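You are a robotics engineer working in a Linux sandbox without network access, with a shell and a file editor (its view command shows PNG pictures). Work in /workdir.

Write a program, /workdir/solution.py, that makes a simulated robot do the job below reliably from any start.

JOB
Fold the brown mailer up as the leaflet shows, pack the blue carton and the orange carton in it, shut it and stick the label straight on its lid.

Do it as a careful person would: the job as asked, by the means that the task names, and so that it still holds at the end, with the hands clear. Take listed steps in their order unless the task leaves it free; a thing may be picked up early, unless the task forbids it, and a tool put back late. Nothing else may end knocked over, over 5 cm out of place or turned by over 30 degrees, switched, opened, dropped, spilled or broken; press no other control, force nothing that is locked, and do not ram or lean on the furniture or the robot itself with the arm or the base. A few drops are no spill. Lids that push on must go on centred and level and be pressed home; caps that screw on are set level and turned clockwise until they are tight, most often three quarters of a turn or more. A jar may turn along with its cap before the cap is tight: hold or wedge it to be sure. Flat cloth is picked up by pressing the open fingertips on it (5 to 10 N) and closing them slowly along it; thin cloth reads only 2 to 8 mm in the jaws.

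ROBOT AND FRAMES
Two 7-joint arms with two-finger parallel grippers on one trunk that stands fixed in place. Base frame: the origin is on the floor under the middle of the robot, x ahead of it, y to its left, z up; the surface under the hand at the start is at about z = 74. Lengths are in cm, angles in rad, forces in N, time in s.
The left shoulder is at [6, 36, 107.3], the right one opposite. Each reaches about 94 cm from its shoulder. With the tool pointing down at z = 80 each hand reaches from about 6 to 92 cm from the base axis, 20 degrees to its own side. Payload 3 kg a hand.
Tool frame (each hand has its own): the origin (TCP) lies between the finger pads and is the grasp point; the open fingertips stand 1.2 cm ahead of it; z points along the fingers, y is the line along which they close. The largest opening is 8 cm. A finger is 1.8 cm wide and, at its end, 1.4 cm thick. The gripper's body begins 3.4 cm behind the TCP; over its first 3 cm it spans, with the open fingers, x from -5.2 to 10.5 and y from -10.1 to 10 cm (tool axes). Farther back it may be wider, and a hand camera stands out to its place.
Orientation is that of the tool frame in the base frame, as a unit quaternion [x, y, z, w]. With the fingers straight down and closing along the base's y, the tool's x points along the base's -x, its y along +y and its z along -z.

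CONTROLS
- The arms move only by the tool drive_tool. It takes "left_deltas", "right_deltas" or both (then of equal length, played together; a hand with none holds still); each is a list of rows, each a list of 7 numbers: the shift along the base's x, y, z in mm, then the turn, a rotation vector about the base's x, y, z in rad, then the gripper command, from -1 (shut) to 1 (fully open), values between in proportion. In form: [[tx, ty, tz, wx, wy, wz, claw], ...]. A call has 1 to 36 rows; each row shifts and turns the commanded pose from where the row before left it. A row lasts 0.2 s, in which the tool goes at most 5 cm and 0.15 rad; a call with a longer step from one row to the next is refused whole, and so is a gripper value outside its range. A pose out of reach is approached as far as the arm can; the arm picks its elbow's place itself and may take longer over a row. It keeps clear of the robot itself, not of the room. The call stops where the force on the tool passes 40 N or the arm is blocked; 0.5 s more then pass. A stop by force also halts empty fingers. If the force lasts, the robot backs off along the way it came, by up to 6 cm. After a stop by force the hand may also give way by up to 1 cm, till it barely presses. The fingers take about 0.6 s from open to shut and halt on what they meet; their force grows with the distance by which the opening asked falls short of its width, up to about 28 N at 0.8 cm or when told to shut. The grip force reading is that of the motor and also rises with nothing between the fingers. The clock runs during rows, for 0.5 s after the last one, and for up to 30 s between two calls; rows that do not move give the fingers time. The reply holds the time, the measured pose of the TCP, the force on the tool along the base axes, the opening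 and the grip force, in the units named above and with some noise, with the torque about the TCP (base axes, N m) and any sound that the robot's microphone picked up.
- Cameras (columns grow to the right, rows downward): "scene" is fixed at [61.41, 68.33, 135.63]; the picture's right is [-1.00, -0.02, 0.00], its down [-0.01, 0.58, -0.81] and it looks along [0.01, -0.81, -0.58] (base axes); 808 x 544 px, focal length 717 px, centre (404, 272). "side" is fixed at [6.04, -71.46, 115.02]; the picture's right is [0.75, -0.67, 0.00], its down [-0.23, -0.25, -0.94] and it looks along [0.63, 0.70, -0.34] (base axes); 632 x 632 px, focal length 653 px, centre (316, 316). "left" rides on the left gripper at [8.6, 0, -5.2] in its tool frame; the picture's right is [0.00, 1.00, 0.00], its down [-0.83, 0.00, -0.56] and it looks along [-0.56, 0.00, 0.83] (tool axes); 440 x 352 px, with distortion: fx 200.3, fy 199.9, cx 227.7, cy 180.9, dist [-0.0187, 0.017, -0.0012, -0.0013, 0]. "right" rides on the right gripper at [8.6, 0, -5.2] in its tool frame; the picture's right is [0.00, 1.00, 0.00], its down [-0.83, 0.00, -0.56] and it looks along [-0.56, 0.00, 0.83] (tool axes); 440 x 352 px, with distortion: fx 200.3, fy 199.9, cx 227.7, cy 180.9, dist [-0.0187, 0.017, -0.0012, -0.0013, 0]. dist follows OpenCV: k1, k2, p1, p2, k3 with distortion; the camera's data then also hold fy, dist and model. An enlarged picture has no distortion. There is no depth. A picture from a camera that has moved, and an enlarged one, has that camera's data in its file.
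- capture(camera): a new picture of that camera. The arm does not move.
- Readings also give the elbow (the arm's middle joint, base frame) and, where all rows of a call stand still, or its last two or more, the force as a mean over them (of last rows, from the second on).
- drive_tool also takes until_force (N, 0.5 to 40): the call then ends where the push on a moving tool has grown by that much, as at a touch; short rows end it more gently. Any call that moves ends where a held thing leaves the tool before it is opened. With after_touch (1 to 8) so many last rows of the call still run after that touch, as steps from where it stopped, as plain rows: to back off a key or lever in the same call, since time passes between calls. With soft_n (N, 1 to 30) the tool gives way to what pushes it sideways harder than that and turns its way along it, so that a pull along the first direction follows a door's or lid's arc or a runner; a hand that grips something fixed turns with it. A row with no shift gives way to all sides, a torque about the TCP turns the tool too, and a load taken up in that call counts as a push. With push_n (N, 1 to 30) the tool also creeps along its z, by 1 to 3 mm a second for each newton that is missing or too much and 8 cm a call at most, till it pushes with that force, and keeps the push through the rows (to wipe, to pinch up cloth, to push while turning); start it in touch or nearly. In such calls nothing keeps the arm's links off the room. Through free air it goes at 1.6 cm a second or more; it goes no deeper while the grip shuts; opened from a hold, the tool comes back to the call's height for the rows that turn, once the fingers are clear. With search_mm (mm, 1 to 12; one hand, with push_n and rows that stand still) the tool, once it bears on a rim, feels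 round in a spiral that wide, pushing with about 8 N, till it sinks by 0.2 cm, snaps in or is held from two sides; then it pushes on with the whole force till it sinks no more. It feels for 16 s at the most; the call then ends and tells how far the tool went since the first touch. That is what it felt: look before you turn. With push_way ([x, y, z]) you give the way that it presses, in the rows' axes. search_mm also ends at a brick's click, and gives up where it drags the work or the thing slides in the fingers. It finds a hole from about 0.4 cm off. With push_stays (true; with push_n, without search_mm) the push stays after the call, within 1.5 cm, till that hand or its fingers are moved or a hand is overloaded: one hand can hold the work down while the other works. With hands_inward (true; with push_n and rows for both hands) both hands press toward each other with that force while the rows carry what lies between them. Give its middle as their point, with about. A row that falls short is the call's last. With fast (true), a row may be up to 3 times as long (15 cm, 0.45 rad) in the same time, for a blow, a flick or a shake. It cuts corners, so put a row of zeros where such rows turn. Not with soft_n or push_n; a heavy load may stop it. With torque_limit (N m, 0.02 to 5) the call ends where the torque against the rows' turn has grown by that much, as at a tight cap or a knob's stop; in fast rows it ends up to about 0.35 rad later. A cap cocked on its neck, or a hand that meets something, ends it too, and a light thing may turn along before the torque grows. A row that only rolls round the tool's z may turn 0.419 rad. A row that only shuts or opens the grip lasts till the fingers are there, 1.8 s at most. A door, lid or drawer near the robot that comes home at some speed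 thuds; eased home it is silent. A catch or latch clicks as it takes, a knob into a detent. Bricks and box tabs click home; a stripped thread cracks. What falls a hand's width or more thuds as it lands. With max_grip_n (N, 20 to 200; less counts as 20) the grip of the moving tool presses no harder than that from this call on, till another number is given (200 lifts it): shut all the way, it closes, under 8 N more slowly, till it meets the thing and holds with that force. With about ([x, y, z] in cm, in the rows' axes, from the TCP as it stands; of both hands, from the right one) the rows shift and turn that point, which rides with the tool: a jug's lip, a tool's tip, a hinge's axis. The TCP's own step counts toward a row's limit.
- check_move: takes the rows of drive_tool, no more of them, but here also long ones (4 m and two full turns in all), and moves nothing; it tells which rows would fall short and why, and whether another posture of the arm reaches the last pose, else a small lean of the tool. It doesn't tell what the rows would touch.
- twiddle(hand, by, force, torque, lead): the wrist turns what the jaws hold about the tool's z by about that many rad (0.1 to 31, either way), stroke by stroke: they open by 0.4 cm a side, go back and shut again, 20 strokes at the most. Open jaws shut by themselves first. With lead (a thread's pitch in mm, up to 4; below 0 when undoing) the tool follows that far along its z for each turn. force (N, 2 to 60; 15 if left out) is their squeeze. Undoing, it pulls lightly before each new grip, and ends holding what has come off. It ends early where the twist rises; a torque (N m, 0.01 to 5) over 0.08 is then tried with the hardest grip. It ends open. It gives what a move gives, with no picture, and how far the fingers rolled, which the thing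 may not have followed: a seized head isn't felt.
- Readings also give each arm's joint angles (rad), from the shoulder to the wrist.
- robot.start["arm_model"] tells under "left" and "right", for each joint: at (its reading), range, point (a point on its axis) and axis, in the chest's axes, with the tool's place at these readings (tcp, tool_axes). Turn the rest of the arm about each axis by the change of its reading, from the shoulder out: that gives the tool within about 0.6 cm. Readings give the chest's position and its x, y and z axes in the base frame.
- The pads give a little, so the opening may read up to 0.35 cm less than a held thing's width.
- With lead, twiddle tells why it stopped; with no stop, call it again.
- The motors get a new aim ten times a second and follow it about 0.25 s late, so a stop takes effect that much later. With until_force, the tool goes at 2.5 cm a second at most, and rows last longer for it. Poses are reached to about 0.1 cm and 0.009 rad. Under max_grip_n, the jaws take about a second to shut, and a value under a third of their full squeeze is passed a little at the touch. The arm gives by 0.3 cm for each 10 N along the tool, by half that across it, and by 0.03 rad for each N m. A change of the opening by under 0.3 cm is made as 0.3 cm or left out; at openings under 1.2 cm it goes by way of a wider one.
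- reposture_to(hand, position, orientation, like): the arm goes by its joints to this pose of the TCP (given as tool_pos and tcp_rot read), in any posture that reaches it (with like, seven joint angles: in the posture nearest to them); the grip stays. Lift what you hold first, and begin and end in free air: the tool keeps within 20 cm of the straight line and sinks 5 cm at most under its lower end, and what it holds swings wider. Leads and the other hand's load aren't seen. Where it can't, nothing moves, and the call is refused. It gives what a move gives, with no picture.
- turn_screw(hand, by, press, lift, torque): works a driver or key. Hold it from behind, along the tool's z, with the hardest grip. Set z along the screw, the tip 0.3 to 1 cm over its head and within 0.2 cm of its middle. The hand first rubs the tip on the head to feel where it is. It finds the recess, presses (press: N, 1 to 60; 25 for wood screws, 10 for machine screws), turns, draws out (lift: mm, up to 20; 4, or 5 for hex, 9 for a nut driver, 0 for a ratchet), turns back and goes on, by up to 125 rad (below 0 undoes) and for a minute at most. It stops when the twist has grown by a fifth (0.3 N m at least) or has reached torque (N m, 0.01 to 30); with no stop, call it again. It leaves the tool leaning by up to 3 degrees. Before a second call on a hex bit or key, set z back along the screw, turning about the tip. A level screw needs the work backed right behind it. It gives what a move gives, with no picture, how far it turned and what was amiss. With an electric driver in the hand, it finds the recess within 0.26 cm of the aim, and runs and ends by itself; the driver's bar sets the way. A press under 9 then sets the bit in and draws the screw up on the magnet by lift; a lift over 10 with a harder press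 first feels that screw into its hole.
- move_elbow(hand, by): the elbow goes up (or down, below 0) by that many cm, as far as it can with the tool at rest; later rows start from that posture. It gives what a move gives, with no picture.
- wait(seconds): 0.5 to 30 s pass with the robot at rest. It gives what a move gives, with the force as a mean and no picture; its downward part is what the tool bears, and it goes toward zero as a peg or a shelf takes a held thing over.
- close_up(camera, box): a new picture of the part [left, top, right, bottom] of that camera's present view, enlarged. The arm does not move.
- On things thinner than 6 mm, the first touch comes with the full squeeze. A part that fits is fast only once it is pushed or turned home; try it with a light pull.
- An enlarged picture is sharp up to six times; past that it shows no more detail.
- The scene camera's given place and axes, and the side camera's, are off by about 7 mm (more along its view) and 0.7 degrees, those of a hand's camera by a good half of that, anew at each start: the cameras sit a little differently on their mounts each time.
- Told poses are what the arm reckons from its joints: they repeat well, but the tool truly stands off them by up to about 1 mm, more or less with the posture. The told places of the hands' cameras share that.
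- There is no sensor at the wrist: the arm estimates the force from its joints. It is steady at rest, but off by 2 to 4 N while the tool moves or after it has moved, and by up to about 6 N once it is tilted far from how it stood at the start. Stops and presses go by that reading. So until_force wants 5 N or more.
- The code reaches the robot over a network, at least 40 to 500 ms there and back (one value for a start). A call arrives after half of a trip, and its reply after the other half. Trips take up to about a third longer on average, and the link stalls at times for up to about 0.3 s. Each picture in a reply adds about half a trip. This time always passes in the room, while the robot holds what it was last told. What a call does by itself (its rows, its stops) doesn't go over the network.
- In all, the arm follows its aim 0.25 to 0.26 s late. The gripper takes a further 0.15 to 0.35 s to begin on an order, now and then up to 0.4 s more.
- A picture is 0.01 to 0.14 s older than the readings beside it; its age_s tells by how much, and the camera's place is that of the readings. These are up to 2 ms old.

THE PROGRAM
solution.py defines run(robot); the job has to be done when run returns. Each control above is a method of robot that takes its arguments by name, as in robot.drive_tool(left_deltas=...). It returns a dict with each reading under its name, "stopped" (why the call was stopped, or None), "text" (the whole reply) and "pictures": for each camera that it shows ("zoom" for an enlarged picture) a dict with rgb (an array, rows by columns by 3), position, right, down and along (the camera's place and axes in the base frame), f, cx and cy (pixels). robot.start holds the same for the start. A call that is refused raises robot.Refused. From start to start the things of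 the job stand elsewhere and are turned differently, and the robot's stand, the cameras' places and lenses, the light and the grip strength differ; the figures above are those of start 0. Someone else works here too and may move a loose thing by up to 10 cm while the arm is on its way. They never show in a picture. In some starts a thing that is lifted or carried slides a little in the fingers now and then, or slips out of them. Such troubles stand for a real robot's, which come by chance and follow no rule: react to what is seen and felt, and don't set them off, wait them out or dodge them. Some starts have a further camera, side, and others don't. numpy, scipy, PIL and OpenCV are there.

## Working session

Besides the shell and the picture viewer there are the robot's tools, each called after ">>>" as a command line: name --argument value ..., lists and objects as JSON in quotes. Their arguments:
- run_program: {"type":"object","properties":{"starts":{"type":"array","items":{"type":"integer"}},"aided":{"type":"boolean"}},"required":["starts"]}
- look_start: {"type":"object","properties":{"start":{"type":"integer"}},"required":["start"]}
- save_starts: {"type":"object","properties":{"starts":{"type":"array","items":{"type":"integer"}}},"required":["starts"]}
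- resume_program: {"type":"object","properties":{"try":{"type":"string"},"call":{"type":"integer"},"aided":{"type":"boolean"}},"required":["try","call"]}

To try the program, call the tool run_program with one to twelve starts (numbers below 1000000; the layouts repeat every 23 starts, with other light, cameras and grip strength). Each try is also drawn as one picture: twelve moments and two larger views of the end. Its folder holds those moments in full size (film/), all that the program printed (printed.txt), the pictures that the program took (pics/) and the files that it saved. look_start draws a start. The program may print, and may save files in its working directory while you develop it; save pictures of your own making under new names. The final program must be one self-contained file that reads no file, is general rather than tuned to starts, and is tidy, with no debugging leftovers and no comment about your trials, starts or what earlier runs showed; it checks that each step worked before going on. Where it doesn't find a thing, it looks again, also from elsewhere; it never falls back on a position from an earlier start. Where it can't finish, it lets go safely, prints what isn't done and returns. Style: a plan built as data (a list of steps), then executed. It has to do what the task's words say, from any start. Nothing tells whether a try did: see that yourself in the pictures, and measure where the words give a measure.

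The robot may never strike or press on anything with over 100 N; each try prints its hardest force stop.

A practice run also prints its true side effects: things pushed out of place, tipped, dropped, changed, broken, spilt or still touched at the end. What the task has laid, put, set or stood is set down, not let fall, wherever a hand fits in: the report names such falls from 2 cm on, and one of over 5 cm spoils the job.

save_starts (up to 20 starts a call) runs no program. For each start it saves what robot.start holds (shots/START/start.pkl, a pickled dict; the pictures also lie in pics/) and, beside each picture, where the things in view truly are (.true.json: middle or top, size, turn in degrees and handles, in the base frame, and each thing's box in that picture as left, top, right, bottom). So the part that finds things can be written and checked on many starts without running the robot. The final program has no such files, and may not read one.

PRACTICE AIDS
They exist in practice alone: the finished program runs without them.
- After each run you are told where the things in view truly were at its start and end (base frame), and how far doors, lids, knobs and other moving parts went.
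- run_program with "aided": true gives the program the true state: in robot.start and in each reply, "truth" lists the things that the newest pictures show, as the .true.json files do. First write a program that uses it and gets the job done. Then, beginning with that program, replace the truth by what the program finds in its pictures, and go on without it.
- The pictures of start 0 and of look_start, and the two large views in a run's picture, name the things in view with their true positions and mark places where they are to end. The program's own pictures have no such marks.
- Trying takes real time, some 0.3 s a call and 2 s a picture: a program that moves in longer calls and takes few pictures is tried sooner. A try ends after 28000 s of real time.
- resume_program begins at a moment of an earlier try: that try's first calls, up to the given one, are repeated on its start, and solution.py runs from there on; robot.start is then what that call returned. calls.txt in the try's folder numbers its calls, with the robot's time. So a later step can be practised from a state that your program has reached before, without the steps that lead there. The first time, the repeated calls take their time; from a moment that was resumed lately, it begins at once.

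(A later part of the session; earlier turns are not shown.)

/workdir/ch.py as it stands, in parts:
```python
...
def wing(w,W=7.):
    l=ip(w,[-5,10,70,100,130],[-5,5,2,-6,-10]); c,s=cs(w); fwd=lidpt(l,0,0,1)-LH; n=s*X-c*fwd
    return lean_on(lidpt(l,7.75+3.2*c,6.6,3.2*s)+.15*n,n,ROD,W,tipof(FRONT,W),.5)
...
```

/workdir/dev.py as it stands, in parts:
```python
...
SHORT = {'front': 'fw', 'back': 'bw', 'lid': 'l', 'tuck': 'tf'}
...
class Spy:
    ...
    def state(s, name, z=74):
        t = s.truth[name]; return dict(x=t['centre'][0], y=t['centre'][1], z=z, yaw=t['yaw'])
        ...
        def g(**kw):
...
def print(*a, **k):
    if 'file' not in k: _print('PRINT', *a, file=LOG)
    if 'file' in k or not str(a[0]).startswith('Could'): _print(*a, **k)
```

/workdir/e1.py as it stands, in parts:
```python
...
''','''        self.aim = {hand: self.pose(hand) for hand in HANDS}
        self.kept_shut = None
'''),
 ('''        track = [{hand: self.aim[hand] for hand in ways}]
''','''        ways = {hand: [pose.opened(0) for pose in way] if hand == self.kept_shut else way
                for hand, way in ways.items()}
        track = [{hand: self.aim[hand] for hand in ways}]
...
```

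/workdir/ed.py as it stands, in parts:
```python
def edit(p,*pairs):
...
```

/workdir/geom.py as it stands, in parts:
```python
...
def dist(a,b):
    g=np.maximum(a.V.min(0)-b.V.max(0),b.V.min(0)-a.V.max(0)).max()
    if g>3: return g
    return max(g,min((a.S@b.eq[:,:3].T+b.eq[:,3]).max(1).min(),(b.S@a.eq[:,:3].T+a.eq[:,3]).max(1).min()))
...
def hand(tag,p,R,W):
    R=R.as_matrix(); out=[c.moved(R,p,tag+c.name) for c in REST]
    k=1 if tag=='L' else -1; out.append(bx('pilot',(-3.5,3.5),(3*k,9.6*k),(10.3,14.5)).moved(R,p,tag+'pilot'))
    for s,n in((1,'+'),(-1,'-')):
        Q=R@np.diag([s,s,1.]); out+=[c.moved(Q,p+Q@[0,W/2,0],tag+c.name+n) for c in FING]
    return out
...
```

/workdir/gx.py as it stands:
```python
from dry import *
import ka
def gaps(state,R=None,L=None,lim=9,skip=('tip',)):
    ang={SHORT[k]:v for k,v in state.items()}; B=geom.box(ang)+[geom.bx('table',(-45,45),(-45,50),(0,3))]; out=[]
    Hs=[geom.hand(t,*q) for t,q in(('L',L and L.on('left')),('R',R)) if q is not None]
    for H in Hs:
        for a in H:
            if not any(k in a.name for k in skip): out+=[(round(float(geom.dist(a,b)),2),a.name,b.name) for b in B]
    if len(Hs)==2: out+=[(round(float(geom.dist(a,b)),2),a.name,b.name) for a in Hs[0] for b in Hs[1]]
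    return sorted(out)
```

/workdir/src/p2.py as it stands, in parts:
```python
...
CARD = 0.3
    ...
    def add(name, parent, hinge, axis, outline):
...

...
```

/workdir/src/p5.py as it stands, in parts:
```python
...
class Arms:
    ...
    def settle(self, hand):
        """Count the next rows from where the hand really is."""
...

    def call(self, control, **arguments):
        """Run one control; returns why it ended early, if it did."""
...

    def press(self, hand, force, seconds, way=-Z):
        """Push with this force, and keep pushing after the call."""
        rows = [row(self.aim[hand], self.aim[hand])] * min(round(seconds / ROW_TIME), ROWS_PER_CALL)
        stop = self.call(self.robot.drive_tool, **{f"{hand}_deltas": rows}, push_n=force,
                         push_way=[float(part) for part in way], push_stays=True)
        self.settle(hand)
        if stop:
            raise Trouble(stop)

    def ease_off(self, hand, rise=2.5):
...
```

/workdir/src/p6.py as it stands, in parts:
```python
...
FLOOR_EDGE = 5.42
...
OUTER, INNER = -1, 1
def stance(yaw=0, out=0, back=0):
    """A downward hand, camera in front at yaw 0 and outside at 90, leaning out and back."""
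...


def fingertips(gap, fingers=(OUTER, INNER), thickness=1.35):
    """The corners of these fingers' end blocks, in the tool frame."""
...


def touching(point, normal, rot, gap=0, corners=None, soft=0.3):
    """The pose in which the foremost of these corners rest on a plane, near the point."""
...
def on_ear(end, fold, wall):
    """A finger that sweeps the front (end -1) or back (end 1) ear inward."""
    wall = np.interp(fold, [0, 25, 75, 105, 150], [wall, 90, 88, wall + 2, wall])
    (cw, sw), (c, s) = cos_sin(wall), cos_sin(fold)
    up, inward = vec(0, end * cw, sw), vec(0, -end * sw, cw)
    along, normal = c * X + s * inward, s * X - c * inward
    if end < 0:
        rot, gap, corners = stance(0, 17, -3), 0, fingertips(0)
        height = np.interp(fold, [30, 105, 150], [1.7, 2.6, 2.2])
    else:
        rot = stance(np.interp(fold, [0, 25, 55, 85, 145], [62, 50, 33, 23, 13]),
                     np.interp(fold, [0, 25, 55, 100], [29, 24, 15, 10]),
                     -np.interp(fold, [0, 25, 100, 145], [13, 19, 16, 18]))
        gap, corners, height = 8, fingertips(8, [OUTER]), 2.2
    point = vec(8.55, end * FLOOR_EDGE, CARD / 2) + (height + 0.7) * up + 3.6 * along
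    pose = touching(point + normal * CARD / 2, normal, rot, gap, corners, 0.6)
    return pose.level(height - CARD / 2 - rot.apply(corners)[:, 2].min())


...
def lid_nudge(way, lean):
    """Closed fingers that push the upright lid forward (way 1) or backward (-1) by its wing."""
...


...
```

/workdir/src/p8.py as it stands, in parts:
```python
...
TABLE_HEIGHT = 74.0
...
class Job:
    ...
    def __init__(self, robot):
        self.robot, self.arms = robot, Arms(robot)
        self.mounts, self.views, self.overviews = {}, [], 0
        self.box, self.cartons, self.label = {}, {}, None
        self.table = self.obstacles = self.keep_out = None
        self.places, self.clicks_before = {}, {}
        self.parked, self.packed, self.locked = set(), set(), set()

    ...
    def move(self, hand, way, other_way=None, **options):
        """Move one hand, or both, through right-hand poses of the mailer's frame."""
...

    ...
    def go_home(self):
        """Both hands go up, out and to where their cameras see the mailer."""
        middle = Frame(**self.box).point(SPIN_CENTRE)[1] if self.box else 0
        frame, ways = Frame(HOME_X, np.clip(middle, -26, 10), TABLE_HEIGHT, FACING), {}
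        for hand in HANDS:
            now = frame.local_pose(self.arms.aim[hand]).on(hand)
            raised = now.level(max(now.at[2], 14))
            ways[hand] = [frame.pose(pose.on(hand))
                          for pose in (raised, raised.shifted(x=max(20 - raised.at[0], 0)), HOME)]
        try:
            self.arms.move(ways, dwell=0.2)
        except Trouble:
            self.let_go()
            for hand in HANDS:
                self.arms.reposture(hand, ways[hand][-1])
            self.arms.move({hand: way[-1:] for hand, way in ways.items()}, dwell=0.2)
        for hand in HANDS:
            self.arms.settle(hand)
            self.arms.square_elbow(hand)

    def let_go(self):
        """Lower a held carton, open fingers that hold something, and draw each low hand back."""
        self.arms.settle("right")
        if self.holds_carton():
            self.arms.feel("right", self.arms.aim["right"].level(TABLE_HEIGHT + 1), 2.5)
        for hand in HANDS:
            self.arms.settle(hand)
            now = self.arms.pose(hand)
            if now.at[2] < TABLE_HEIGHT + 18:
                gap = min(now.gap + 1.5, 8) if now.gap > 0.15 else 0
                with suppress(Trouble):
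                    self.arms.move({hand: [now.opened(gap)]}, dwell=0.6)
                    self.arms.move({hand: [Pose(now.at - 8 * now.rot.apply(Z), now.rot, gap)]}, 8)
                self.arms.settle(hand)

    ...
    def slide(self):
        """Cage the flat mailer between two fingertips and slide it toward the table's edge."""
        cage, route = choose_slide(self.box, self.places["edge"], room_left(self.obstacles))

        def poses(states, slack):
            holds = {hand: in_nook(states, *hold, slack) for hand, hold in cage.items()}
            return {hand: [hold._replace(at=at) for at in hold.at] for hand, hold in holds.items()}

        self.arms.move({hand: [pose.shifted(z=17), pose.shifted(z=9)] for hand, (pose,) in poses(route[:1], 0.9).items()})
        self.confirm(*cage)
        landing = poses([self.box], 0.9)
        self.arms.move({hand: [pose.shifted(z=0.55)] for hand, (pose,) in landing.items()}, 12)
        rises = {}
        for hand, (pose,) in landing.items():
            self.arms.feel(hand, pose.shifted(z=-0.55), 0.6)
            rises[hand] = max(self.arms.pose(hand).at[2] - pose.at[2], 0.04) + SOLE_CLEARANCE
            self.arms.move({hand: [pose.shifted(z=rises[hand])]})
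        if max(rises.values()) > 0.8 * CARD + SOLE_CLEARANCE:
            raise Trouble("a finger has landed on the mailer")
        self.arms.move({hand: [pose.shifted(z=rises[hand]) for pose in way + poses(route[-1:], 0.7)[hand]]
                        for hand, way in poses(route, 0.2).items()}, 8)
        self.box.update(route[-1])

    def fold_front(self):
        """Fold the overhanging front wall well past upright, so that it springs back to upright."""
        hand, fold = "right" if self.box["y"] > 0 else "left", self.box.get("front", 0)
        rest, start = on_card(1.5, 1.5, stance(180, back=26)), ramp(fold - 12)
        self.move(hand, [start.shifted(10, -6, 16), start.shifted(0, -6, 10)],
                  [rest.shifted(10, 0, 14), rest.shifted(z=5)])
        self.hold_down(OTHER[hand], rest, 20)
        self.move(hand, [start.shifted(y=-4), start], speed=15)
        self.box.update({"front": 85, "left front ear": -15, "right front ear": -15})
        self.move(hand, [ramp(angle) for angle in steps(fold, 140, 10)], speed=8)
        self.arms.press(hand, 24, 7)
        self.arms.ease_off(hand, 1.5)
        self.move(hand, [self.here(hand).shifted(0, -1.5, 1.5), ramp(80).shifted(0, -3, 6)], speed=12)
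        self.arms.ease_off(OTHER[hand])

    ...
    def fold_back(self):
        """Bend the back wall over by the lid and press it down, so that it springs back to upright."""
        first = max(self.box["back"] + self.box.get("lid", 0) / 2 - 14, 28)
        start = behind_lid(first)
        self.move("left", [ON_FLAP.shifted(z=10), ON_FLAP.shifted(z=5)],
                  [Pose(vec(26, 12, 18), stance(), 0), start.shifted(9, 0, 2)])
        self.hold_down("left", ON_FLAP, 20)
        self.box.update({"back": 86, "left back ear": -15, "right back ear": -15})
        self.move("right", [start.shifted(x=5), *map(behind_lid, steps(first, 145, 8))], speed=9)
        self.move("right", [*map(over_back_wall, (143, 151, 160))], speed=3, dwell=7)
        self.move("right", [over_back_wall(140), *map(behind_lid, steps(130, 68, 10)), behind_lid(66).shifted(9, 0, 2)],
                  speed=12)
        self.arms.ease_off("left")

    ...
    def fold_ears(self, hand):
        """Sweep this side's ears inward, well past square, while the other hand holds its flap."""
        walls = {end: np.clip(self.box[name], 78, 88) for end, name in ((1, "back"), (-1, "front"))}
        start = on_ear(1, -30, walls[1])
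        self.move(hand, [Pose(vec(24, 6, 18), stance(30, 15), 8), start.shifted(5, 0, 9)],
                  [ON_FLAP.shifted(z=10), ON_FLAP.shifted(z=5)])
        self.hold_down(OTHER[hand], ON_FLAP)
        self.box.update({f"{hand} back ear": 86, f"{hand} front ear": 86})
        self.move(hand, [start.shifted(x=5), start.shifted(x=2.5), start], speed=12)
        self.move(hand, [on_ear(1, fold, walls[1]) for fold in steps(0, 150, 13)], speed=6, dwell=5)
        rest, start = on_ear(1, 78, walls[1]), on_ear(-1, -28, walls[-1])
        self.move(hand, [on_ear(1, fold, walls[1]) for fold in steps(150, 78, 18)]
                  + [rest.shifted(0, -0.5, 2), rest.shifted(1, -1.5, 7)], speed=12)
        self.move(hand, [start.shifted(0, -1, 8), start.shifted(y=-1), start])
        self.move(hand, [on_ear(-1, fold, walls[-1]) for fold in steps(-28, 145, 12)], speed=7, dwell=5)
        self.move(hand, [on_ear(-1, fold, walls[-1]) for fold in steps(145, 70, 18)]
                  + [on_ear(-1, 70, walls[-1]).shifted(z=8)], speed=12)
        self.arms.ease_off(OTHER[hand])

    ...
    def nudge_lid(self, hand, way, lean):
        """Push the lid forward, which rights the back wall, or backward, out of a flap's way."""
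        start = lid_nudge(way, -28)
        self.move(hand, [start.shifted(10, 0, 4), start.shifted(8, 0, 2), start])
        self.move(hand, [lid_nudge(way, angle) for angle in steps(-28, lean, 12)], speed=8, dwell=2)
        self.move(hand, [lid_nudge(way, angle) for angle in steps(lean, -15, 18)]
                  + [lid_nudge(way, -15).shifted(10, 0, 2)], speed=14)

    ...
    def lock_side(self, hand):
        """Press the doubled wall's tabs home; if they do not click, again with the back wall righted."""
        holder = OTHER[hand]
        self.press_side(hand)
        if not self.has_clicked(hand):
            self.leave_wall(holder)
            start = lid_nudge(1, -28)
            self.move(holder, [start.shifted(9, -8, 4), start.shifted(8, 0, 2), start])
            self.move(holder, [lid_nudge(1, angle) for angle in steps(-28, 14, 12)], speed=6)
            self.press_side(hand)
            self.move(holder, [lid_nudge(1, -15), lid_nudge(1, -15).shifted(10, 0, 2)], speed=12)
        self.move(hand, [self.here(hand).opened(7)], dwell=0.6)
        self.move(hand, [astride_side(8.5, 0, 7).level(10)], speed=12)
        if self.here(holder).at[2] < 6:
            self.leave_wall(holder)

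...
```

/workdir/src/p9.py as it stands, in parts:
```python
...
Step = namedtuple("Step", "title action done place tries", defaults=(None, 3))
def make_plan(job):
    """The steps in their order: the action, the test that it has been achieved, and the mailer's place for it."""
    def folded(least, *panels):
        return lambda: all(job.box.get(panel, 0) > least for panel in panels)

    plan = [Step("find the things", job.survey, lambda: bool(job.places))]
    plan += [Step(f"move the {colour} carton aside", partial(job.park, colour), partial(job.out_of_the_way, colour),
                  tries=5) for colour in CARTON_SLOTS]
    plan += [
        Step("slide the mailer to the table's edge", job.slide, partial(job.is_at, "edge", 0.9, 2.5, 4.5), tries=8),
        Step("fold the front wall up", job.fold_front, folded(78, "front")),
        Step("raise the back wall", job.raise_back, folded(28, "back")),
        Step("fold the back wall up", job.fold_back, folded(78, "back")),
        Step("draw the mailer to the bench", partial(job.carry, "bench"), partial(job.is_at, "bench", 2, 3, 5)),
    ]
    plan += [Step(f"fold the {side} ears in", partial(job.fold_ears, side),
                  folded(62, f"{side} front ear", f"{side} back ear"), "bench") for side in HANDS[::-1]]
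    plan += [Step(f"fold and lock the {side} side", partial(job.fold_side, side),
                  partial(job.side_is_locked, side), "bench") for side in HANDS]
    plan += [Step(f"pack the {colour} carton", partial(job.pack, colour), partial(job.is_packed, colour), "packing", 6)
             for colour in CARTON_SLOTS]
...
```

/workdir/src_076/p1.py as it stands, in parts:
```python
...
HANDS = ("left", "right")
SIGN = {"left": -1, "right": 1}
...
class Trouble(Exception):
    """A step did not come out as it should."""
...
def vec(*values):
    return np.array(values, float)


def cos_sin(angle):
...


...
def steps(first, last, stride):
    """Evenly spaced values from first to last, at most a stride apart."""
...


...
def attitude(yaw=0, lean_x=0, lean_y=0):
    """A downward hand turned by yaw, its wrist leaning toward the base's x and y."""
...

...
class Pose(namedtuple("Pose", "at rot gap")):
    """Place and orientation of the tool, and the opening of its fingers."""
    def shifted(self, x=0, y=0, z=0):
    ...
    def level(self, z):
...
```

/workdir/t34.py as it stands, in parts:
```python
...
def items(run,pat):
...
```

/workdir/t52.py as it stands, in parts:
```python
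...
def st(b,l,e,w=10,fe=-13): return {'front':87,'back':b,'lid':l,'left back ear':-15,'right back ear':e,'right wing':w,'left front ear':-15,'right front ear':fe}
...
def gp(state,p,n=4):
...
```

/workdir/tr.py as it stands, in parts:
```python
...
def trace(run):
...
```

```bash
cd /workdir; grep -h "passed" runs/07[4-9]*/log.txt runs/08*/log.txt | grep -v "^PRINT" | sed -E 's/^[0-9]+ [0-9]+s ([a-z_]+):[0-9]+(<([a-z_]+))?.*STOP /\1 \3 /; s/row [0-9]+/row N/; s/[0-9.]+ cm/X cm/g' | sort | uniq -c | sort -rn | cut -c1-420; python3 - <<'E'
from tr import *
for e in trace('082_start222'):
    if e['n'] in (108,109): print(np.array(e['kw']['right_deltas']).round(2)[:13 if e['n']==109 else 0], e['r']['right_tool_pos'], e['r']['stopped'])
E
```

```text
     22 slide  stopped in row N (right hand): the force on the tool passed its limit at 40 N (the readings are from after the stop); the commanded pose is now the measured one
     14 slide  stopped in row N (left hand): the force on the tool passed its limit at 40 N (the readings are from after the stop); the commanded pose is now the measured one
     12 fold_ears  stopped in row N (left hand): the force on the tool passed its limit at 40 N (the readings are from after the stop); the commanded pose is now the measured one
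      4 fold_back  stopped in row N (right hand): the force on the tool passed its limit at 40 N (the readings are from after the stop); the commanded pose is now the measured one
      3 fold_front  stopped in row N (right hand): the force on the tool passed its limit at 40 N (the readings are from after the stop); the commanded pose is now the measured one
      2 take_label stick_label stopped in row N (left hand): the force on the tool passed its limit at 40 N (the readings are from after the stop); the commanded pose is now the measured one
      2 slide  stopped in row N (right hand): the force on the tool passed its limit at 40 N (the readings are from after the stop) (hand on the other arm); the commanded pose is now the measured one
      2 press_side lock_side stopped in row N (right hand): the force on the tool passed its limit at 40 N (the readings are from after the stop); the commanded pose is now the measured one
      2 fold_side  stopped in row N (left hand): the force on the tool passed its limit at 45 N (the readings are from after the stop); the commanded pose is now the measured one
      2 fold_ears  stopped in row N (right hand): the force on the tool passed its limit at 40 N (the readings are from after the stop); the commanded pose is now the measured one
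      1 slide  stopped in row N (right hand): the force on the tool passed its limit at 48 N (the readings are from after the stop); the commanded pose is now the measured one
      1 shut_lid  stopped in row N (left hand): the force on the tool passed its limit at 44 N (the readings are from after the stop); the commanded pose is now the measured one
      1 shut_lid  stopped in row N (left hand): the force on the tool passed its limit at 42 N (the readings are from after the stop); the commanded pose is now the measured one
      1 shut_lid  stopped in row N (left hand): the force on the tool passed its limit at 41 N (the readings are from after the stop); the commanded pose is now the measured one
      1 set_down pack stopped in row N (right hand): the force on the tool passed its limit at 44 N (the readings are from after the stop); the commanded pose is now the measured one
      1 press_side lock_side stopped in row N (left hand): the force on the tool passed its limit at 45 N (the readings are from after the stop) (forearm on the other arm); the commanded pose is now the measured one
      1 pick pack stopped in row N (right hand): the force on the tool passed its limit at 58 N (the readings are from after the stop); the commanded pose is now the measured one
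      1 pick pack stopped in row N (right hand): the force on the tool passed its limit at 57 N (the readings are from after the stop); the commanded pose is now the measured one
      1 nudge_lid fold_side stopped in row N (left hand): the force on the tool passed its limit at 40 N (the readings are from after the stop); the commanded pose is now the measured one
      1 go_home look stopped in row N (right hand): the force on the tool passed its limit at 40 N (the readings are from after the stop); the commanded pose is now the measured one
      1 fold_tuck  stopped in row N (left hand): the force on the tool passed its limit at 50 N (the readings are from after the stop); the commanded pose is now the measured one
      1 fold_tuck  stopped in row N (left hand): the force on the tool passed its limit at 42 N (the readings are from after the stop); the commanded pose is now the measured one
      1 fold_side  stopped in row N (left hand): the force on the tool passed its limit at 48 N (the readings are from after the stop); the commanded pose is now the measured one
      1 fold_side  stopped in row N (left hand): the force on the tool passed its limit at 47 N (the readings are from after the stop); the commanded pose is now the measured one
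      1 fold_side  stopped in row N (left hand): the force on the tool passed its limit at 44 N (the readings are from after the stop); the commanded pose is now the measured one
      1 fold_side  stopped in row N (left hand): the force on the tool passed its limit at 43 N (the readings are from after the stop); the commanded pose is now the measured one
      1 fold_side  stopped in row N (left hand): the force on the tool passed its limit at 40 N (the readings are from after the stop); the commanded pose is now the measured one
      1 fold_front  stopped in row N (left hand): the force on the tool passed its limit at 40 N (the readings are from after the stop); the commanded pose is now the measured one
      1 fold_ears  stopped in row N (right hand): the force on the tool passed its limit at 57 N (the readings are from after the stop); the commanded pose is now the measured one
      1 fold_ears  stopped in row N (right hand): the force on the tool passed its limit at 47 N (the readings are from after the stop); the commanded pose is now the measured one
      1 fold_ears  stopped in row N (right hand): the force on the tool passed its limit at 45 N (the readings are from after the stop); the commanded pose is now the measured one
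      1 27 27s  L[1,1,0]w0.0 Lb=(70.6,21.4,9.0,-89,t51) STOP stopped in row N (left hand): the force on the tool passed its limit at 40 N (the readings are from after the stop); the commanded pose is now the measured one
[] [46.55, -9.39, 79.52] None
[[ 3.99  1.98 -2.28  0.   -0.    0.01 -1.  ]
 [ 3.99  1.98 -2.28  0.   -0.    0.01 -1.  ]
 [ 3.99  1.98 -2.28  0.   -0.    0.01 -1.  ]
 [ 3.99  1.98 -2.28  0.   -0.    0.01 -1.  ]
 [ 3.99  1.98 -2.28  0.   -0.    0.01 -1.  ]
 [-3.81  0.47 -2.06  0.   -0.   -0.   -1.  ]
 [-3.81  0.47 -2.06 -0.    0.    0.   -1.  ]
 [-3.43  0.49 -1.67  0.   -0.   -0.   -1.  ]
 [-3.43  0.49 -1.67 -0.    0.    0.   -1.  ]
 [ 0.    0.    0.    0.    0.    0.   -1.  ]
 [ 0.    0.    0.    0.    0.    0.   -1.  ]
 [ 0.    0.    0.    0.    0.    0.   -1.  ]
 [ 0.    0.    0.    0.    0.    0.   -1.  ]] [48.16, -8.38, 78.13] stopped in row 11 (right hand): the force on the tool passed its limit at 40 N (the readings are from after the stop); the commanded pose is now the measured one
```

```bash
cd /workdir; grep -h "fold_front.* fw=1[45]" runs/07[7-9]*/log.txt runs/08*/log.txt | grep "R\[[-0-9]*,[-0-9]*,\(19\|2[0-9]\)\].*L\|L\[[-0-9]*,[-0-9]*,\(19\|2[0-9]\)\].*R\[[-0-9]*,[-0-9]*,\(1[6-9]\|2[0-9]\)\]" | grep -o "fw=[0-9]*" | sort | uniq -c | tr '\n' ' '
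cat > e28.py <<'E'
from ed import edit
edit('p6',
(('''    wall = np.interp(fold, [0, 25, 75, 105, 150], [wall, 90, 88, wall + 2, wall])''','''def on_flap'''),
'''    wall = np.interp(fold, [0, 25, 75, 105, 150], [wall, 90, 88, wall + 2, wall])
    (cw, sw), (c, s) = cos_sin(wall), cos_sin(fold)
    up, inward = vec(0, end * cw, sw), vec(0, -end * sw, cw)
    along, normal = c * X + s * inward, s * X - c * inward
    if end < 0:
        rot, gap, corners = stance(0, 17, -3), 0, fingertips(0)
        reach, height = 3.6, np.interp(fold, [30, 105, 150], [1.7, 2.6, 2.2])
    else:
        yaw, out, ahead, reach, height = (np.interp(fold, [-30, 0, 15, 30, 55, 85, 100, 145], values) for values in (
            [116, 88, 65, 46, 33, 23, 20, 13], [20, 26, 32, 28, 17, 12, 10, 10], [1, 6, 15, 20, 19, 17, 16, 18],
            [4.1] * 3 + [3.9] + [3.6] * 4, [2.6] * 4 + [2.2] * 4))
        rot, gap, corners = stance(yaw, out, -ahead), 8, fingertips(8, [OUTER])
    point = vec(8.55, end * FLOOR_EDGE, CARD / 2) + (height + 0.7) * up + reach * along
    pose = touching(point + normal * CARD / 2, normal, rot, gap, corners, 0.6)
    return pose.level(height - CARD / 2 - rot.apply(corners)[:, 2].min())


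'''))
E
python3 e28.py; cat ed.py; grep -n "def on_flap" src/p6.py; cat > t55.py <<'E'
from t52 import *
for b,l,e in ((90,3,-20),(86,1,-13),(78,1,-13),(74,1,-5)):
    w=np.clip(b,78,88); s=on_ear(1,-30,w); print('state',b,l,e)
    for nm,p in (('5,9',s.shifted(5,0,9)),('5',s.shifted(x=5)),('2.5',s.shifted(x=2.5)),('1.2',s.shifted(x=1.2)),('0',s)):
        print(' ',nm,gaps(st(b,l,e),p,skip=())[:3])
for f in steps(-30,150,10): print(f,on_ear(1,f,88).at,gp(st(90,3,max(f,-20)),on_ear(1,f,88),3))
E
python3 t55.py
```

```text
      7 fw=140       2 fw=141       2 fw=142       1 fw=143       1 fw=146      19 fw=147       5 fw=148       3 fw=149       1 fw=150       1 fw=155 def edit(p,*pairs):
    p=p if '.' in p else f'src/{p}.py'; s=open(p).read()
    for a,b in pairs:
        if isinstance(a,tuple):
            assert s.count(a[0])==1,(p,s.count(a[0]),a); i=s.index(a[0]); j=s.index(a[1],i+1) if a[1] else len(s); s=s[:i]+b+s[j:]
        else:
            assert s.count(a)==1,(p,s.count(a),a); s=s.replace(a,b)
    open(p,'w').write(s)
104:def on_flap(turn, reach, y):
state 90 3 -20
  5,9 [(3.11, 'Rblk', 'rlw'), (3.28, 'Rtip-', 'rlw'), (3.85, 'Rshin-', 'rlw')]
  5 [(0.67, 'Rtip+', 'riw'), (0.9, 'Rtip+', 'table'), (1.97, 'Rtip-', 'rbe')]
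  2.5 [(0.14, 'Rtip-', 'rbe'), (0.6, 'Rtip+', 'riw'), (0.9, 'Rtip+', 'table')]
  1.2 [(0.39, 'Rtip-', 'rbe'), (0.6, 'Rtip+', 'riw'), (0.77, 'Rshin-', 'rbe')]
  0 [(0.41, 'Rblk', 'rlw'), (0.6, 'Rtip+', 'riw'), (0.66, 'Rtip-', 'rbe')]
state 86 1 -13
  5,9 [(3.11, 'Rblk', 'rlw'), (3.28, 'Rtip-', 'rlw'), (3.85, 'Rshin-', 'rlw')]
  5 [(0.67, 'Rtip+', 'riw'), (0.9, 'Rtip+', 'table'), (2.03, 'Rtip-', 'rbe')]
  2.5 [(0.6, 'Rtip+', 'riw'), (0.6, 'Rtip-', 'rbe'), (0.9, 'Rtip+', 'table')]
  1.2 [(0.6, 'Rtip+', 'riw'), (0.64, 'Rtip-', 'rbe'), (0.9, 'Rtip+', 'table')]
  0 [(0.6, 'Rtip+', 'riw'), (0.64, 'Rbody', 'rlw'), (0.78, 'Rtip-', 'rbe')]
state 78 1 -13
  5,9 [(3.11, 'Rblk', 'rlw'), (3.27, 'Rtip-', 'rlw'), (3.85, 'Rshin-', 'rlw')]
  5 [(0.67, 'Rtip+', 'riw'), (0.9, 'Rtip+', 'table'), (2.05, 'Rtip-', 'rbe')]
  2.5 [(0.57, 'Rtip-', 'rbe'), (0.6, 'Rtip+', 'riw'), (0.9, 'Rtip+', 'table')]
  1.2 [(0.57, 'Rtip-', 'rbe'), (0.6, 'Rtip+', 'riw'), (0.9, 'Rtip+', 'table')]
  0 [(0.2, 'Rbody', 'rlw'), (0.6, 'Rtip+', 'riw'), (0.62, 'Rtip-', 'rbe')]
state 74 1 -5
  5,9 [(3.11, 'Rblk', 'rlw'), (3.27, 'Rtip-', 'rlw'), (3.85, 'Rshin-', 'rlw')]
  5 [(0.67, 'Rtip+', 'riw'), (0.9, 'Rtip+', 'table'), (1.98, 'Rtip-', 'rbe')]
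  2.5 [(0.6, 'Rtip+', 'riw'), (0.81, 'Rtip-', 'rbe'), (0.9, 'Rtip+', 'table')]
  1.2 [(0.6, 'Rtip+', 'riw'), (0.77, 'Rbody', 'rlw'), (0.81, 'Rtip-', 'rbe')]
  0 [(-0.12, 'Rbody', 'rlw'), (0.6, 'Rtip+', 'riw'), (0.81, 'Rtip+', 'rwt')]
-30.0 [13.6   4.23  3.19] [(0.41, 'Rblk', 'rlw'), (0.6, 'Rtip+', 'riw'), (0.81, 'Rtip+', 'rwt')]
-20.0 [13.38  3.36  3.27] [(0.74, 'Rblk', 'rlw'), (0.74, 'Rtip+', 'riw'), (0.74, 'Rtip+', 'rwt')]
-10.0 [13.02  2.54  3.4 ] [(0.97, 'Rblk', 'rlw'), (0.98, 'Rtip+', 'riw'), (0.98, 'Rtip+', 'row')]
0.0 [12.54  1.77  3.58] [(1.23, 'Rbody', 'rlw'), (1.23, 'Rroot+', 'rfe'), (1.35, 'Rtip+', 'row')]
10.0 [11.42  1.25  3.78] [(0.43, 'Rshin+', 'rfe'), (0.5, 'Rroot+', 'rfe'), (1.0, 'Rbody', 'rfe')]
20.0 [10.38  0.96  4.1 ] [(0.18, 'Rshin+', 'rfe'), (0.26, 'Rshin+', 'fw'), (0.31, 'Rroot+', 'fw')]
30.0 [9.36 0.9  4.39] [(0.65, 'Rshin+', 'fw'), (0.73, 'Rroot+', 'fw'), (1.02, 'Rblk', 'rlw')]
40.0 [8.68 0.57 4.23] [(0.66, 'Rshin+', 'fw'), (0.71, 'Rroot+', 'fw'), (1.18, 'Rblk', 'rlw')]
50.0 [7.96 0.39 4.  ] [(0.59, 'Rroot+', 'fw'), (0.67, 'Rshin+', 'fw'), (0.91, 'Rblk', 'rlw')]
60.0 [7.29 0.19 3.88] [(0.66, 'Rroot+', 'fw'), (0.74, 'Rshin+', 'fw'), (1.01, 'Rblk', 'rlw')]
70.0 [6.79 0.   3.9 ] [(0.81, 'Rroot+', 'fw'), (0.92, 'Rshin+', 'fw'), (1.19, 'Rblk', 'l')]
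80.0 [ 6.2  -0.14  3.89] [(0.95, 'Rroot+', 'fw'), (1.08, 'Rshin+', 'fw'), (1.31, 'Rpilot', 'rlw')]
90.0 [ 5.56 -0.27  3.87] [(1.1, 'Rroot+', 'fw'), (1.19, 'Rshin+', 'fw'), (1.27, 'Rpilot', 'rlw')]
100.0 [ 4.89 -0.33  3.83] [(1.22, 'Rpilot', 'rlw'), (1.22, 'Rroot+', 'fw'), (1.3, 'Rshin+', 'fw')]
110.0 [ 4.22 -0.29  3.86] [(1.18, 'Rpilot', 'rlw'), (1.35, 'Rblk', 'l'), (1.35, 'Rbody', 'rlw')]
120.0 [ 3.54 -0.08  3.9 ] [(1.11, 'Rpilot', 'rlw'), (1.18, 'Rblk', 'l'), (1.26, 'Rbody', 'rlw')]
130.0 [2.88 0.25 3.94] [(0.89, 'Rblk', 'l'), (1.03, 'Rpilot', 'rlw'), (1.17, 'Rbody', 'rlw')]
140.0 [2.24 0.7  3.98] [(0.48, 'Rblk', 'l'), (0.88, 'Rpilot', 'rlw'), (0.91, 'Rbody', 'rlw')]
150.0 [1.67 1.22 4.  ] [(-0.01, 'Rblk', 'l'), (0.41, 'Rbody', 'rlw'), (0.52, 'Rpilot', 'rlw')]
```

```bash
cd /workdir; cat > t56.py <<'E'
from t52 import *
KN=[-30,0,15,30,55]
V=np.array([[116,88,65,46,33],[20,26,32,28,17],[1,6,15,20,19],[26,26,26,26,22]],float)
def solids(state):
    ang={SHORT[k]:v for k,v in state.items()}; return [b for b in geom.box(ang) if b.name in('fw','l','rfe','rlw')]
CASES=[(f,w,solids(st(b,l,max(f,-20),rw,fe))) for f in range(-30,56,5) for b,l,w,rw,fe in (((90,3,88,10,-10),(76,1,78,1,-10),(83,1,83,5,-10)) if f<0 else ((91,3,90,10,-10),))]
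def one(V,f,w,B):
    y,o,a,h=(np.interp(f,KN,v) for v in V); p=pose(f,y,o,a,np.interp(f,[15,55],[4.1,3.6]),h/10,np.interp(f,[0,25,75],[w,90,88]))
    H=geom.hand('R',*p)
    return sorted([(geom.dist(a,b),a.name,b.name) for a in H for b in B]+[(a.V[:,2].min()-.3,a.name,'floor') for a in H])[:3]
def cost(V,k):
    return sum(np.exp(-5*g[0]) for c in CASES if (k==0 or c[0]>KN[k-1]) and (k==4 or c[0]<KN[k+1]) for g in one(V,*c))
for step in (6,4,2,2,1):
    for k in range(5):
        best=cost(V,k)
        for i in range(4):
            for s in (step,-step):
                while True:
                    W=V.copy(); W[i,k]+=s
                    if not 20<=W[3,k]<=28 or W[1,k]>36 or (k==4 and abs(W[i,k]-[33,15,18,22][i])>6): break
                    c=cost(W,k)
                    if c<best*.995: V,best=W,c
                    else: break
    print(V.astype(int).tolist())
for c in CASES: print(c[:2],[(round(float(g[0]),2),*g[1:]) for g in one(V,*c)[:2]])
E
time python3 t56.py
```

```text
[[122, 88, 59, 46, 33], [20, 32, 32, 34, 17], [-5, 0, 15, 20, 19], [26, 26, 26, 26, 28]]
[[130, 96, 59, 46, 33], [20, 36, 36, 34, 21], [-9, 0, 15, 20, 23], [26, 26, 26, 26, 28]]
[[134, 96, 59, 46, 31], [20, 36, 36, 36, 21], [-11, -2, 15, 20, 23], [28, 28, 28, 28, 28]]
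[[140, 102, 61, 46, 31], [20, 36, 36, 34, 21], [-13, -4, 13, 22, 23], [28, 28, 28, 28, 28]]
[[141, 105, 62, 45, 31], [20, 36, 36, 36, 21], [-16, -4, 13, 23, 23], [28, 28, 28, 28, 28]]
(-30, 88) [(0.92, 'Rblk', 'rlw'), (1.49, 'Rtip+', 'floor')]
(-30, 78) [(1.07, 'Rbody', 'rlw'), (1.49, 'Rtip+', 'floor')]
(-30, 83) [(1.3, 'Rblk', 'rlw'), (1.49, 'Rtip+', 'floor')]
(-25, 88) [(0.94, 'Rblk', 'rlw'), (1.39, 'Rtip+', 'floor')]
(-25, 78) [(1.01, 'Rbody', 'rlw'), (1.39, 'Rtip+', 'floor')]
(-25, 83) [(1.39, 'Rtip+', 'floor'), (1.44, 'Rblk', 'rlw')]
(-20, 88) [(0.9, 'Rblk', 'rlw'), (1.31, 'Rtip+', 'floor')]
(-20, 78) [(1.06, 'Rbody', 'rlw'), (1.31, 'Rtip+', 'floor')]
(-20, 83) [(1.31, 'Rtip+', 'floor'), (1.59, 'Rblk', 'rlw')]
(-15, 88) [(0.95, 'Rblk', 'rlw'), (1.28, 'Rtip+', 'floor')]
(-15, 78) [(1.12, 'Rbody', 'rlw'), (1.28, 'Rtip+', 'floor')]
(-15, 83) [(1.28, 'Rtip+', 'floor'), (1.57, 'Rbody', 'rlw')]
(-10, 88) [(1.09, 'Rblk', 'rlw'), (1.3, 'Rtip+', 'floor')]
(-10, 78) [(1.2, 'Rbody', 'rlw'), (1.3, 'Rtip+', 'floor')]
(-10, 83) [(1.3, 'Rtip+', 'floor'), (1.6, 'Rbody', 'rlw')]
(-5, 88) [(1.2, 'Rblk', 'rlw'), (1.37, 'Rtip+', 'floor')]
(-5, 78) [(1.37, 'Rbody', 'rlw'), (1.37, 'Rtip+', 'floor')]
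(-5, 83) [(1.37, 'Rtip+', 'floor'), (1.74, 'Rbody', 'rlw')]
(0, 90) [(1.25, 'Rblk', 'rlw'), (1.41, 'Rcam', 'floor')]
(5, 90) [(1.25, 'Rblk', 'rlw'), (1.55, 'Rshin+', 'rfe')]
(10, 90) [(0.78, 'Rshin+', 'rfe'), (1.09, 'Rblk', 'rlw')]
(15, 90) [(0.64, 'Rblk', 'rlw'), (0.74, 'Rshin+', 'rfe')]
(20, 90) [(0.6, 'Rshin+', 'fw'), (0.66, 'Rshin+', 'rfe')]
(25, 90) [(0.7, 'Rshin+', 'fw'), (0.86, 'Rblk', 'rlw')]
(30, 90) [(0.88, 'Rshin+', 'fw'), (0.94, 'Rblk', 'rlw')]
(35, 90) [(0.9, 'Rshin+', 'fw'), (1.04, 'Rblk', 'rlw')]
(40, 90) [(0.99, 'Rshin+', 'fw'), (1.09, 'Rblk', 'rlw')]
(45, 90) [(1.05, 'Rshin+', 'fw'), (1.12, 'Rblk', 'rlw')]
(50, 90) [(1.14, 'Rshin+', 'fw'), (1.15, 'Rblk', 'rlw')]
(55, 90) [(1.02, 'Rblk', 'rlw'), (1.05, 'Rblk', 'l')]
real	0m4.449s
user	0m4.599s
sys	0m0.044s
```

```bash
cd /workdir; sed -i "s/\[(a.V\[:,2\].min()-.3,a.name,'floor') for a in H\]/[((a.V[:,2]-np.where(a.V[:,0]>20.5,2.2,.3)).min(),a.name,'floor') for a in H]/; s/20<=W\[3,k\]<=28 or/20<=W[3,k]<=(27 if k<4 else 24) or W[0,k]>126 or/" t56.py; python3 t56.py | awk 'NR>4' | cut -c1-100 | awk 'NR==1||NR%1==0' | head -32
```

```text
[[124, 91, 59, 46, 33], [24, 26, 34, 34, 21], [-5, 0, 15, 20, 20], [27, 27, 27, 27, 24]]
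(-30, 88) [(0.52, 'Rblk', 'rlw'), (0.78, 'Rtip+', 'floor')]
(-30, 78) [(0.52, 'Rbody', 'rlw'), (0.78, 'Rtip+', 'floor')]
(-30, 83) [(0.78, 'Rtip+', 'floor'), (1.2, 'Rbody', 'rlw')]
(-25, 88) [(0.57, 'Rblk', 'rlw'), (0.99, 'Rtip+', 'floor')]
(-25, 78) [(0.56, 'Rbody', 'rlw'), (0.99, 'Rtip+', 'floor')]
(-25, 83) [(0.99, 'Rtip+', 'floor'), (1.17, 'Rbody', 'rlw')]
(-20, 88) [(0.63, 'Rblk', 'rlw'), (1.21, 'Rtip+', 'floor')]
(-20, 78) [(0.63, 'Rbody', 'rlw'), (1.21, 'Rtip+', 'floor')]
(-20, 83) [(1.16, 'Rbody', 'rlw'), (1.21, 'Rtip+', 'floor')]
(-15, 88) [(0.69, 'Rblk', 'rlw'), (1.44, 'Rtip+', 'floor')]
(-15, 78) [(0.73, 'Rbody', 'rlw'), (1.44, 'Rtip+', 'floor')]
(-15, 83) [(1.16, 'Rbody', 'rlw'), (1.44, 'Rtip+', 'floor')]
(-10, 88) [(0.72, 'Rblk', 'rlw'), (1.42, 'Rbody', 'rlw')]
(-10, 78) [(0.86, 'Rbody', 'rlw'), (1.57, 'Rcam', 'floor')]
(-10, 83) [(1.17, 'Rbody', 'rlw'), (1.57, 'Rcam', 'floor')]
(-5, 88) [(0.77, 'Rblk', 'rlw'), (1.4, 'Rbody', 'rlw')]
(-5, 78) [(1.01, 'Rbody', 'rlw'), (1.63, 'Rcam', 'floor')]
(-5, 83) [(1.21, 'Rbody', 'rlw'), (1.63, 'Rcam', 'floor')]
(0, 90) [(0.82, 'Rblk', 'rlw'), (1.32, 'Rbody', 'rlw')]
(5, 90) [(0.96, 'Rblk', 'rlw'), (1.11, 'Rshin+', 'rfe')]
(10, 90) [(0.52, 'Rroot+', 'rfe'), (0.56, 'Rcam', 'floor')]
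(15, 90) [(0.53, 'Rblk', 'rlw'), (0.66, 'Rshin+', 'rfe')]
(20, 90) [(0.62, 'Rblk', 'rlw'), (0.62, 'Rshin+', 'fw')]
(25, 90) [(0.7, 'Rblk', 'rlw'), (0.75, 'Rshin+', 'fw')]
(30, 90) [(0.77, 'Rblk', 'rlw'), (0.88, 'Rshin+', 'fw')]
(35, 90) [(0.86, 'Rblk', 'rlw'), (0.87, 'Rshin+', 'fw')]
(40, 90) [(0.89, 'Rshin+', 'fw'), (0.93, 'Rblk', 'rlw')]
(45, 90) [(0.91, 'Rshin+', 'fw'), (1.0, 'Rblk', 'rlw')]
(50, 90) [(0.95, 'Rshin+', 'fw'), (1.05, 'Rblk', 'rlw')]
(55, 90) [(0.92, 'Rblk', 'rlw'), (0.95, 'Rblk', 'l')]
```

```bash
cd /workdir; cat > e29.py <<'E'
from ed import edit
edit('p6',
(('''        yaw, out, ahead, reach, height = (np.interp(fold, [-30, 0, 15''','''        rot, gap, corners = stance(yaw, out, -ahead)'''),
'''        yaw, out, ahead, reach, height = (np.interp(fold, [-30, 0, 15, 30, 55, 100, 145], values) for values in (
            [124, 91, 59, 46, 33, 20, 13], [24, 26, 34, 34, 21, 10, 10], [-5, 0, 15, 20, 20, 16, 18],
            [4.1, 4.1, 4.1, 3.9, 3.6, 3.6, 3.6], [2.7, 2.7, 2.7, 2.7, 2.4, 2.2, 2.2]))
'''),
('''    """A finger that sweeps the front (end -1) or back (end 1) ear inward."""''',
'''    """A finger that sweeps the front (end -1) or back (end 1) ear inward, the hand winding past the lid's wing."""'''))
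edit('p5',
('''        self.kept_shut = None

''','''        self.kept_shut, self.pushes = None, {}

'''),
('''        track = [{hand: self.aim[hand] for hand in ways}]
''','''        track = [{hand: self.aim[hand] for hand in ways}]
        self.pushes = {hand: force for hand, force in self.pushes.items() if hand not in ways}
'''),
('''    def press(self, hand, force, seconds, way=-Z):
        """Push with this force, and keep pushing after the call."""''','''    def press(self, hand, force, seconds):
        """Push down with this force, and keep pushing after the call."""'''),
('''                         push_way=[float(part) for part in way], push_stays=True)
        self.settle(hand)
        if stop:
            raise Trouble(stop)
''','''                         push_way=[0, 0, -1], push_stays=True)
        self.settle(hand)
        if stop:
            raise Trouble(stop)
        self.pushes[hand] = force
'''))
edit('p8',
('''        self.parked, self.packed, self.locked = set(), set(), set()''','''        self.parked, self.creased, self.locked, self.packed = set(), set(), set(), set()'''),
('''        """Lower a held carton, open fingers that hold something, and draw each low hand back."""
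        self.arms.settle("right")
''','''        """Lower a held carton, open the fingers and draw each low hand back, last the one that holds the card down."""
        for hand, force in list(self.arms.pushes.items()):
            with suppress(Trouble):
                self.arms.press(hand, force, 1)
        self.arms.settle("right")
'''),
('''        for hand in HANDS:
            self.arms.settle(hand)
            now = self.arms.pose(hand)
''','''        for hand in sorted(HANDS, key=self.arms.pushes.__contains__):
            self.arms.settle(hand)
            now = self.arms.pose(hand)
'''),
('''        self.arms.move({hand: [pose.shifted(z=17), pose.shifted(z=9)] for hand, (pose,) in poses(route[:1], 0.9).items()})
''','''        for hand in set(HANDS) - set(cage):
            self.arms.move({hand: [Pose(vec(45, -40 * SIGN[hand], TABLE_HEIGHT + 32), attitude(45 * SIGN[hand]), 8)]})
        self.arms.move({hand: [pose.shifted(z=17), pose.shifted(z=9)] for hand, (pose,) in poses(route[:1], 0.9).items()})
'''),
('''        self.arms.press(hand, 24, 7)
''','''        self.arms.press(hand, 24, 7)
        self.creased.add("front")
'''),
('''speed=3, dwell=7)
''','''speed=3, dwell=7)
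        self.creased.add("back")
'''),
('''for fold in steps(0, 150, 13)], speed=6, dwell=5)''','''for fold in steps(-15, 150, 15)], speed=6, dwell=5)'''),
(('''        start = lid_nudge(way, -28)
        self.move(hand, [start.shifted(10, 0, 4)''','''        self.move(hand, [lid_nudge(way, angle) for angle in steps(lean, -15'''),
'''        first = min(way * (1.7 * (self.box["back"] - 90) + self.box.get("lid", 0)) - 20, -28)
        start = lid_nudge(way, first)
        self.move(hand, [start.shifted(10, 0, 4), start.shifted(8, 0, 2), start])
        self.move(hand, [lid_nudge(way, angle) for angle in steps(first, lean, 12)], speed=8, dwell=2)
'''),
('''            start = lid_nudge(1, -28)
''','''            start = lid_nudge(1, -40)
'''),
('''steps(-28, 14, 12)], speed=6)''','''steps(-40, 14, 12)], speed=6)'''))
edit('p9',
('''    plan = [Step("find the things"''','''    def stands(wall):
        return lambda: wall in job.creased and job.box[wall] > 78

    plan = [Step("find the things"'''),
('''job.fold_front, folded(78, "front")''','''job.fold_front, stands("front")'''),
('''job.fold_back, folded(78, "back")''','''job.fold_back, stands("back")'''))
E
python3 e29.py; grep -n "press(" src/*.py; cat > t57.py <<'E'
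from gx import *
for b in (70,76,80,88):
    first=min(1.7*(b-90)+1-20,-28); s={'front':86,'back':b,'lid':1,'right wing':1,'right back ear':85,'right front ear':85}
    p=lid_nudge(1,first); print(b,first,p.at,gaps(s,p,skip=())[:3],gaps(s,p.shifted(4,0,1),skip=())[:2])
E
python3 t57.py; sed -n 30,80p dry.py
```

```text
src/p5.py:100:    def press(self, hand, force, seconds):
src/p8.py:57:            with suppress(Trouble):
src/p8.py:58:                self.arms.press(hand, force, 1)
src/p8.py:67:                with suppress(Trouble):
src/p8.py:80:        self.arms.press(hand, force, 1)
src/p8.py:332:        self.arms.press(hand, 24, 7)
src/p8.py:352:        self.arms.press("left", 16, 1.4)
src/p8.py:480:        with suppress(Trouble):
src/p8.py:484:        self.arms.press(hand, 28, 2.4)
src/p9.py:70:            with suppress(Trouble):
70 -53.0 [10.17 13.04  9.21] [(-0.92, 'Rbody', 'rlw'), (0.36, 'Rblk', 'tf'), (0.53, 'Rroot+', 'rlw')] [(1.78, 'Rshin+', 'rlw'), (1.96, 'Rtip+', 'rlw')]
76 -42.8 [10.13 12.22 10.34] [(-0.27, 'Rbody', 'rlw'), (0.71, 'Rshin+', 'rlw'), (0.85, 'Rroot+', 'rlw')] [(1.82, 'Rshin+', 'rlw'), (2.18, 'Rtip+', 'rlw')]
80 -36.0 [10.09 11.56 11.01] [(0.16, 'Rbody', 'rlw'), (1.02, 'Rshin+', 'rlw'), (1.14, 'Rroot+', 'rlw')] [(1.89, 'Rshin+', 'rlw'), (2.17, 'Rroot+', 'rlw')]
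88 -28 [10.04 10.68 11.72] [(0.64, 'Rbody', 'rlw'), (2.24, 'Rbody', 'l'), (2.26, 'Rshin+', 'rlw')] [(2.34, 'Rroot+', 'rlw'), (2.37, 'Rshin+', 'rlw')]
            s.t+=.2; s.log.append(dict(step=s.step,line=f.f_lineno,p=dict(s.p),q=dict(s.q),err=err,box=dict(s.job.box or {}),pre=s.pre))
        s.t+=.8; return s.read()
    def wait(s,seconds): s.t+=seconds; return s.read()
    def reposture_to(s,hand,position,orientation,like): s.q[hand],e=AR.KN[hand].ik(s.p[hand].at,s.p[hand].rot,like); s.t+=3; return s.read()
def st(t,z=74): return dict(x=t['centre'][0],y=t['centre'][1],z=z,yaw=t['yaw'])
class Dry(Job):
    def survey(s):
        n=s.n; T=LAY[n]; s.box=st(T['brown mailer']); s.cartons={c:st(T[c+' carton']) for c in CARTON_SLOTS}; s.label=st(T['label'],81.5); s.edge=EDGE[n]
        s.table=(GRID[...,0]>s.edge)&(GRID[...,1]>ENDS[n][0])&(GRID[...,1]<ENDS[n][1])
        S=pickle.load(open(f'shots/{n}/start.pkl','rb')); v=[View(c,p) for c,p in S['pictures'].items()]
        near=footprint(mailer_solids(s.box)+[block(*CARTON)(c)[0] for c in s.cartons.values()])
        s.leaf=ndimage.binary_opening(s.table&(from_above(v,'table',74)==0)&(room_left(near)>2)&(GRID[...,0]>s.edge+36)&(from_above(v[:1],'white',74)>0),iterations=1)
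        s.obstacles=s.leaf|footprint(block(*LABEL,0)(s.label)+feeder_top(s.label))
        s.site,s.bench,s.keep_out=choose_sites(s.box,s.edge,s.table,s.obstacles,s.cartons)
        if s.force: s.site.update(y=s.force[1]); s.bench.update(x=s.force[0],y=s.force[1])
        s.places=dict(edge=s.site,bench=s.bench,packing=s.bench,closing=closing_place(s.site,s.bench,s.obstacles)); s.stuck=False
    def see_label(s): Job.see_label(s); return not s.arms.kept_shut
    def is_inside(s,c): return False
    def look(s): s.go_home(); s.note_locks()
    def capture(s,c): return None
    def is_packed(s,c): return c in s.packed
    def pack(s,c): Job.pack(s,c); s.packed.add(c)
    def label_is_on(s): return s.stuck
    def stick_label(s): Job.stick_label(s); s.stuck=True
    def check_carton_held(s): pass
    def confirm(s,*h): pass
    def press_side(s,h): Job.press_side(s,h); s.arms.clicks+=1
    def shut_lid(s): s.box['lid']=-2; Job.shut_lid(s)
def dry(n,force=None,upto=99):
    r=Fake(n); j=r.job=Dry(r); j.n=n; j.force=force
    G=globals(); G['find_carton']=lambda v,c,z,w:j.cartons[c]; G['find_label_near']=lambda *a:j.label
    pose=j.arms.pose; j.arms.pose=lambda h:(lambda p:p.opened(.3) if p.gap<.01 else p)(pose(h))
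    def feel(h,goal,speed=1.5): j.arms.move({h:[goal.shifted(z=.58 if r.step.startswith('slide') else .7)]},speed)
    j.arms.feel=feel; count={}
    for s in make_plan(j)[:upto]:
        r.step=s.title
        for k in range(s.tries):
            if s.done(): break
            r.pre=dict(j.box or {}); count[s.title]=k+1
            try:
                if s.place and not j.is_at(s.place): j.carry(s.place); j.look()
                s.action()
            except Trouble as e: print('   TROUBLE',s.title,e); return r,j,count
            j.look()
    return r,j,count
def kin_report(r):
    out={}
    for e in r.log:
        k=(e['step'][:22],e['line'])
        for h,x in e['err'].items():
            m=AR.KN[h].margin(e['q'][h])
```

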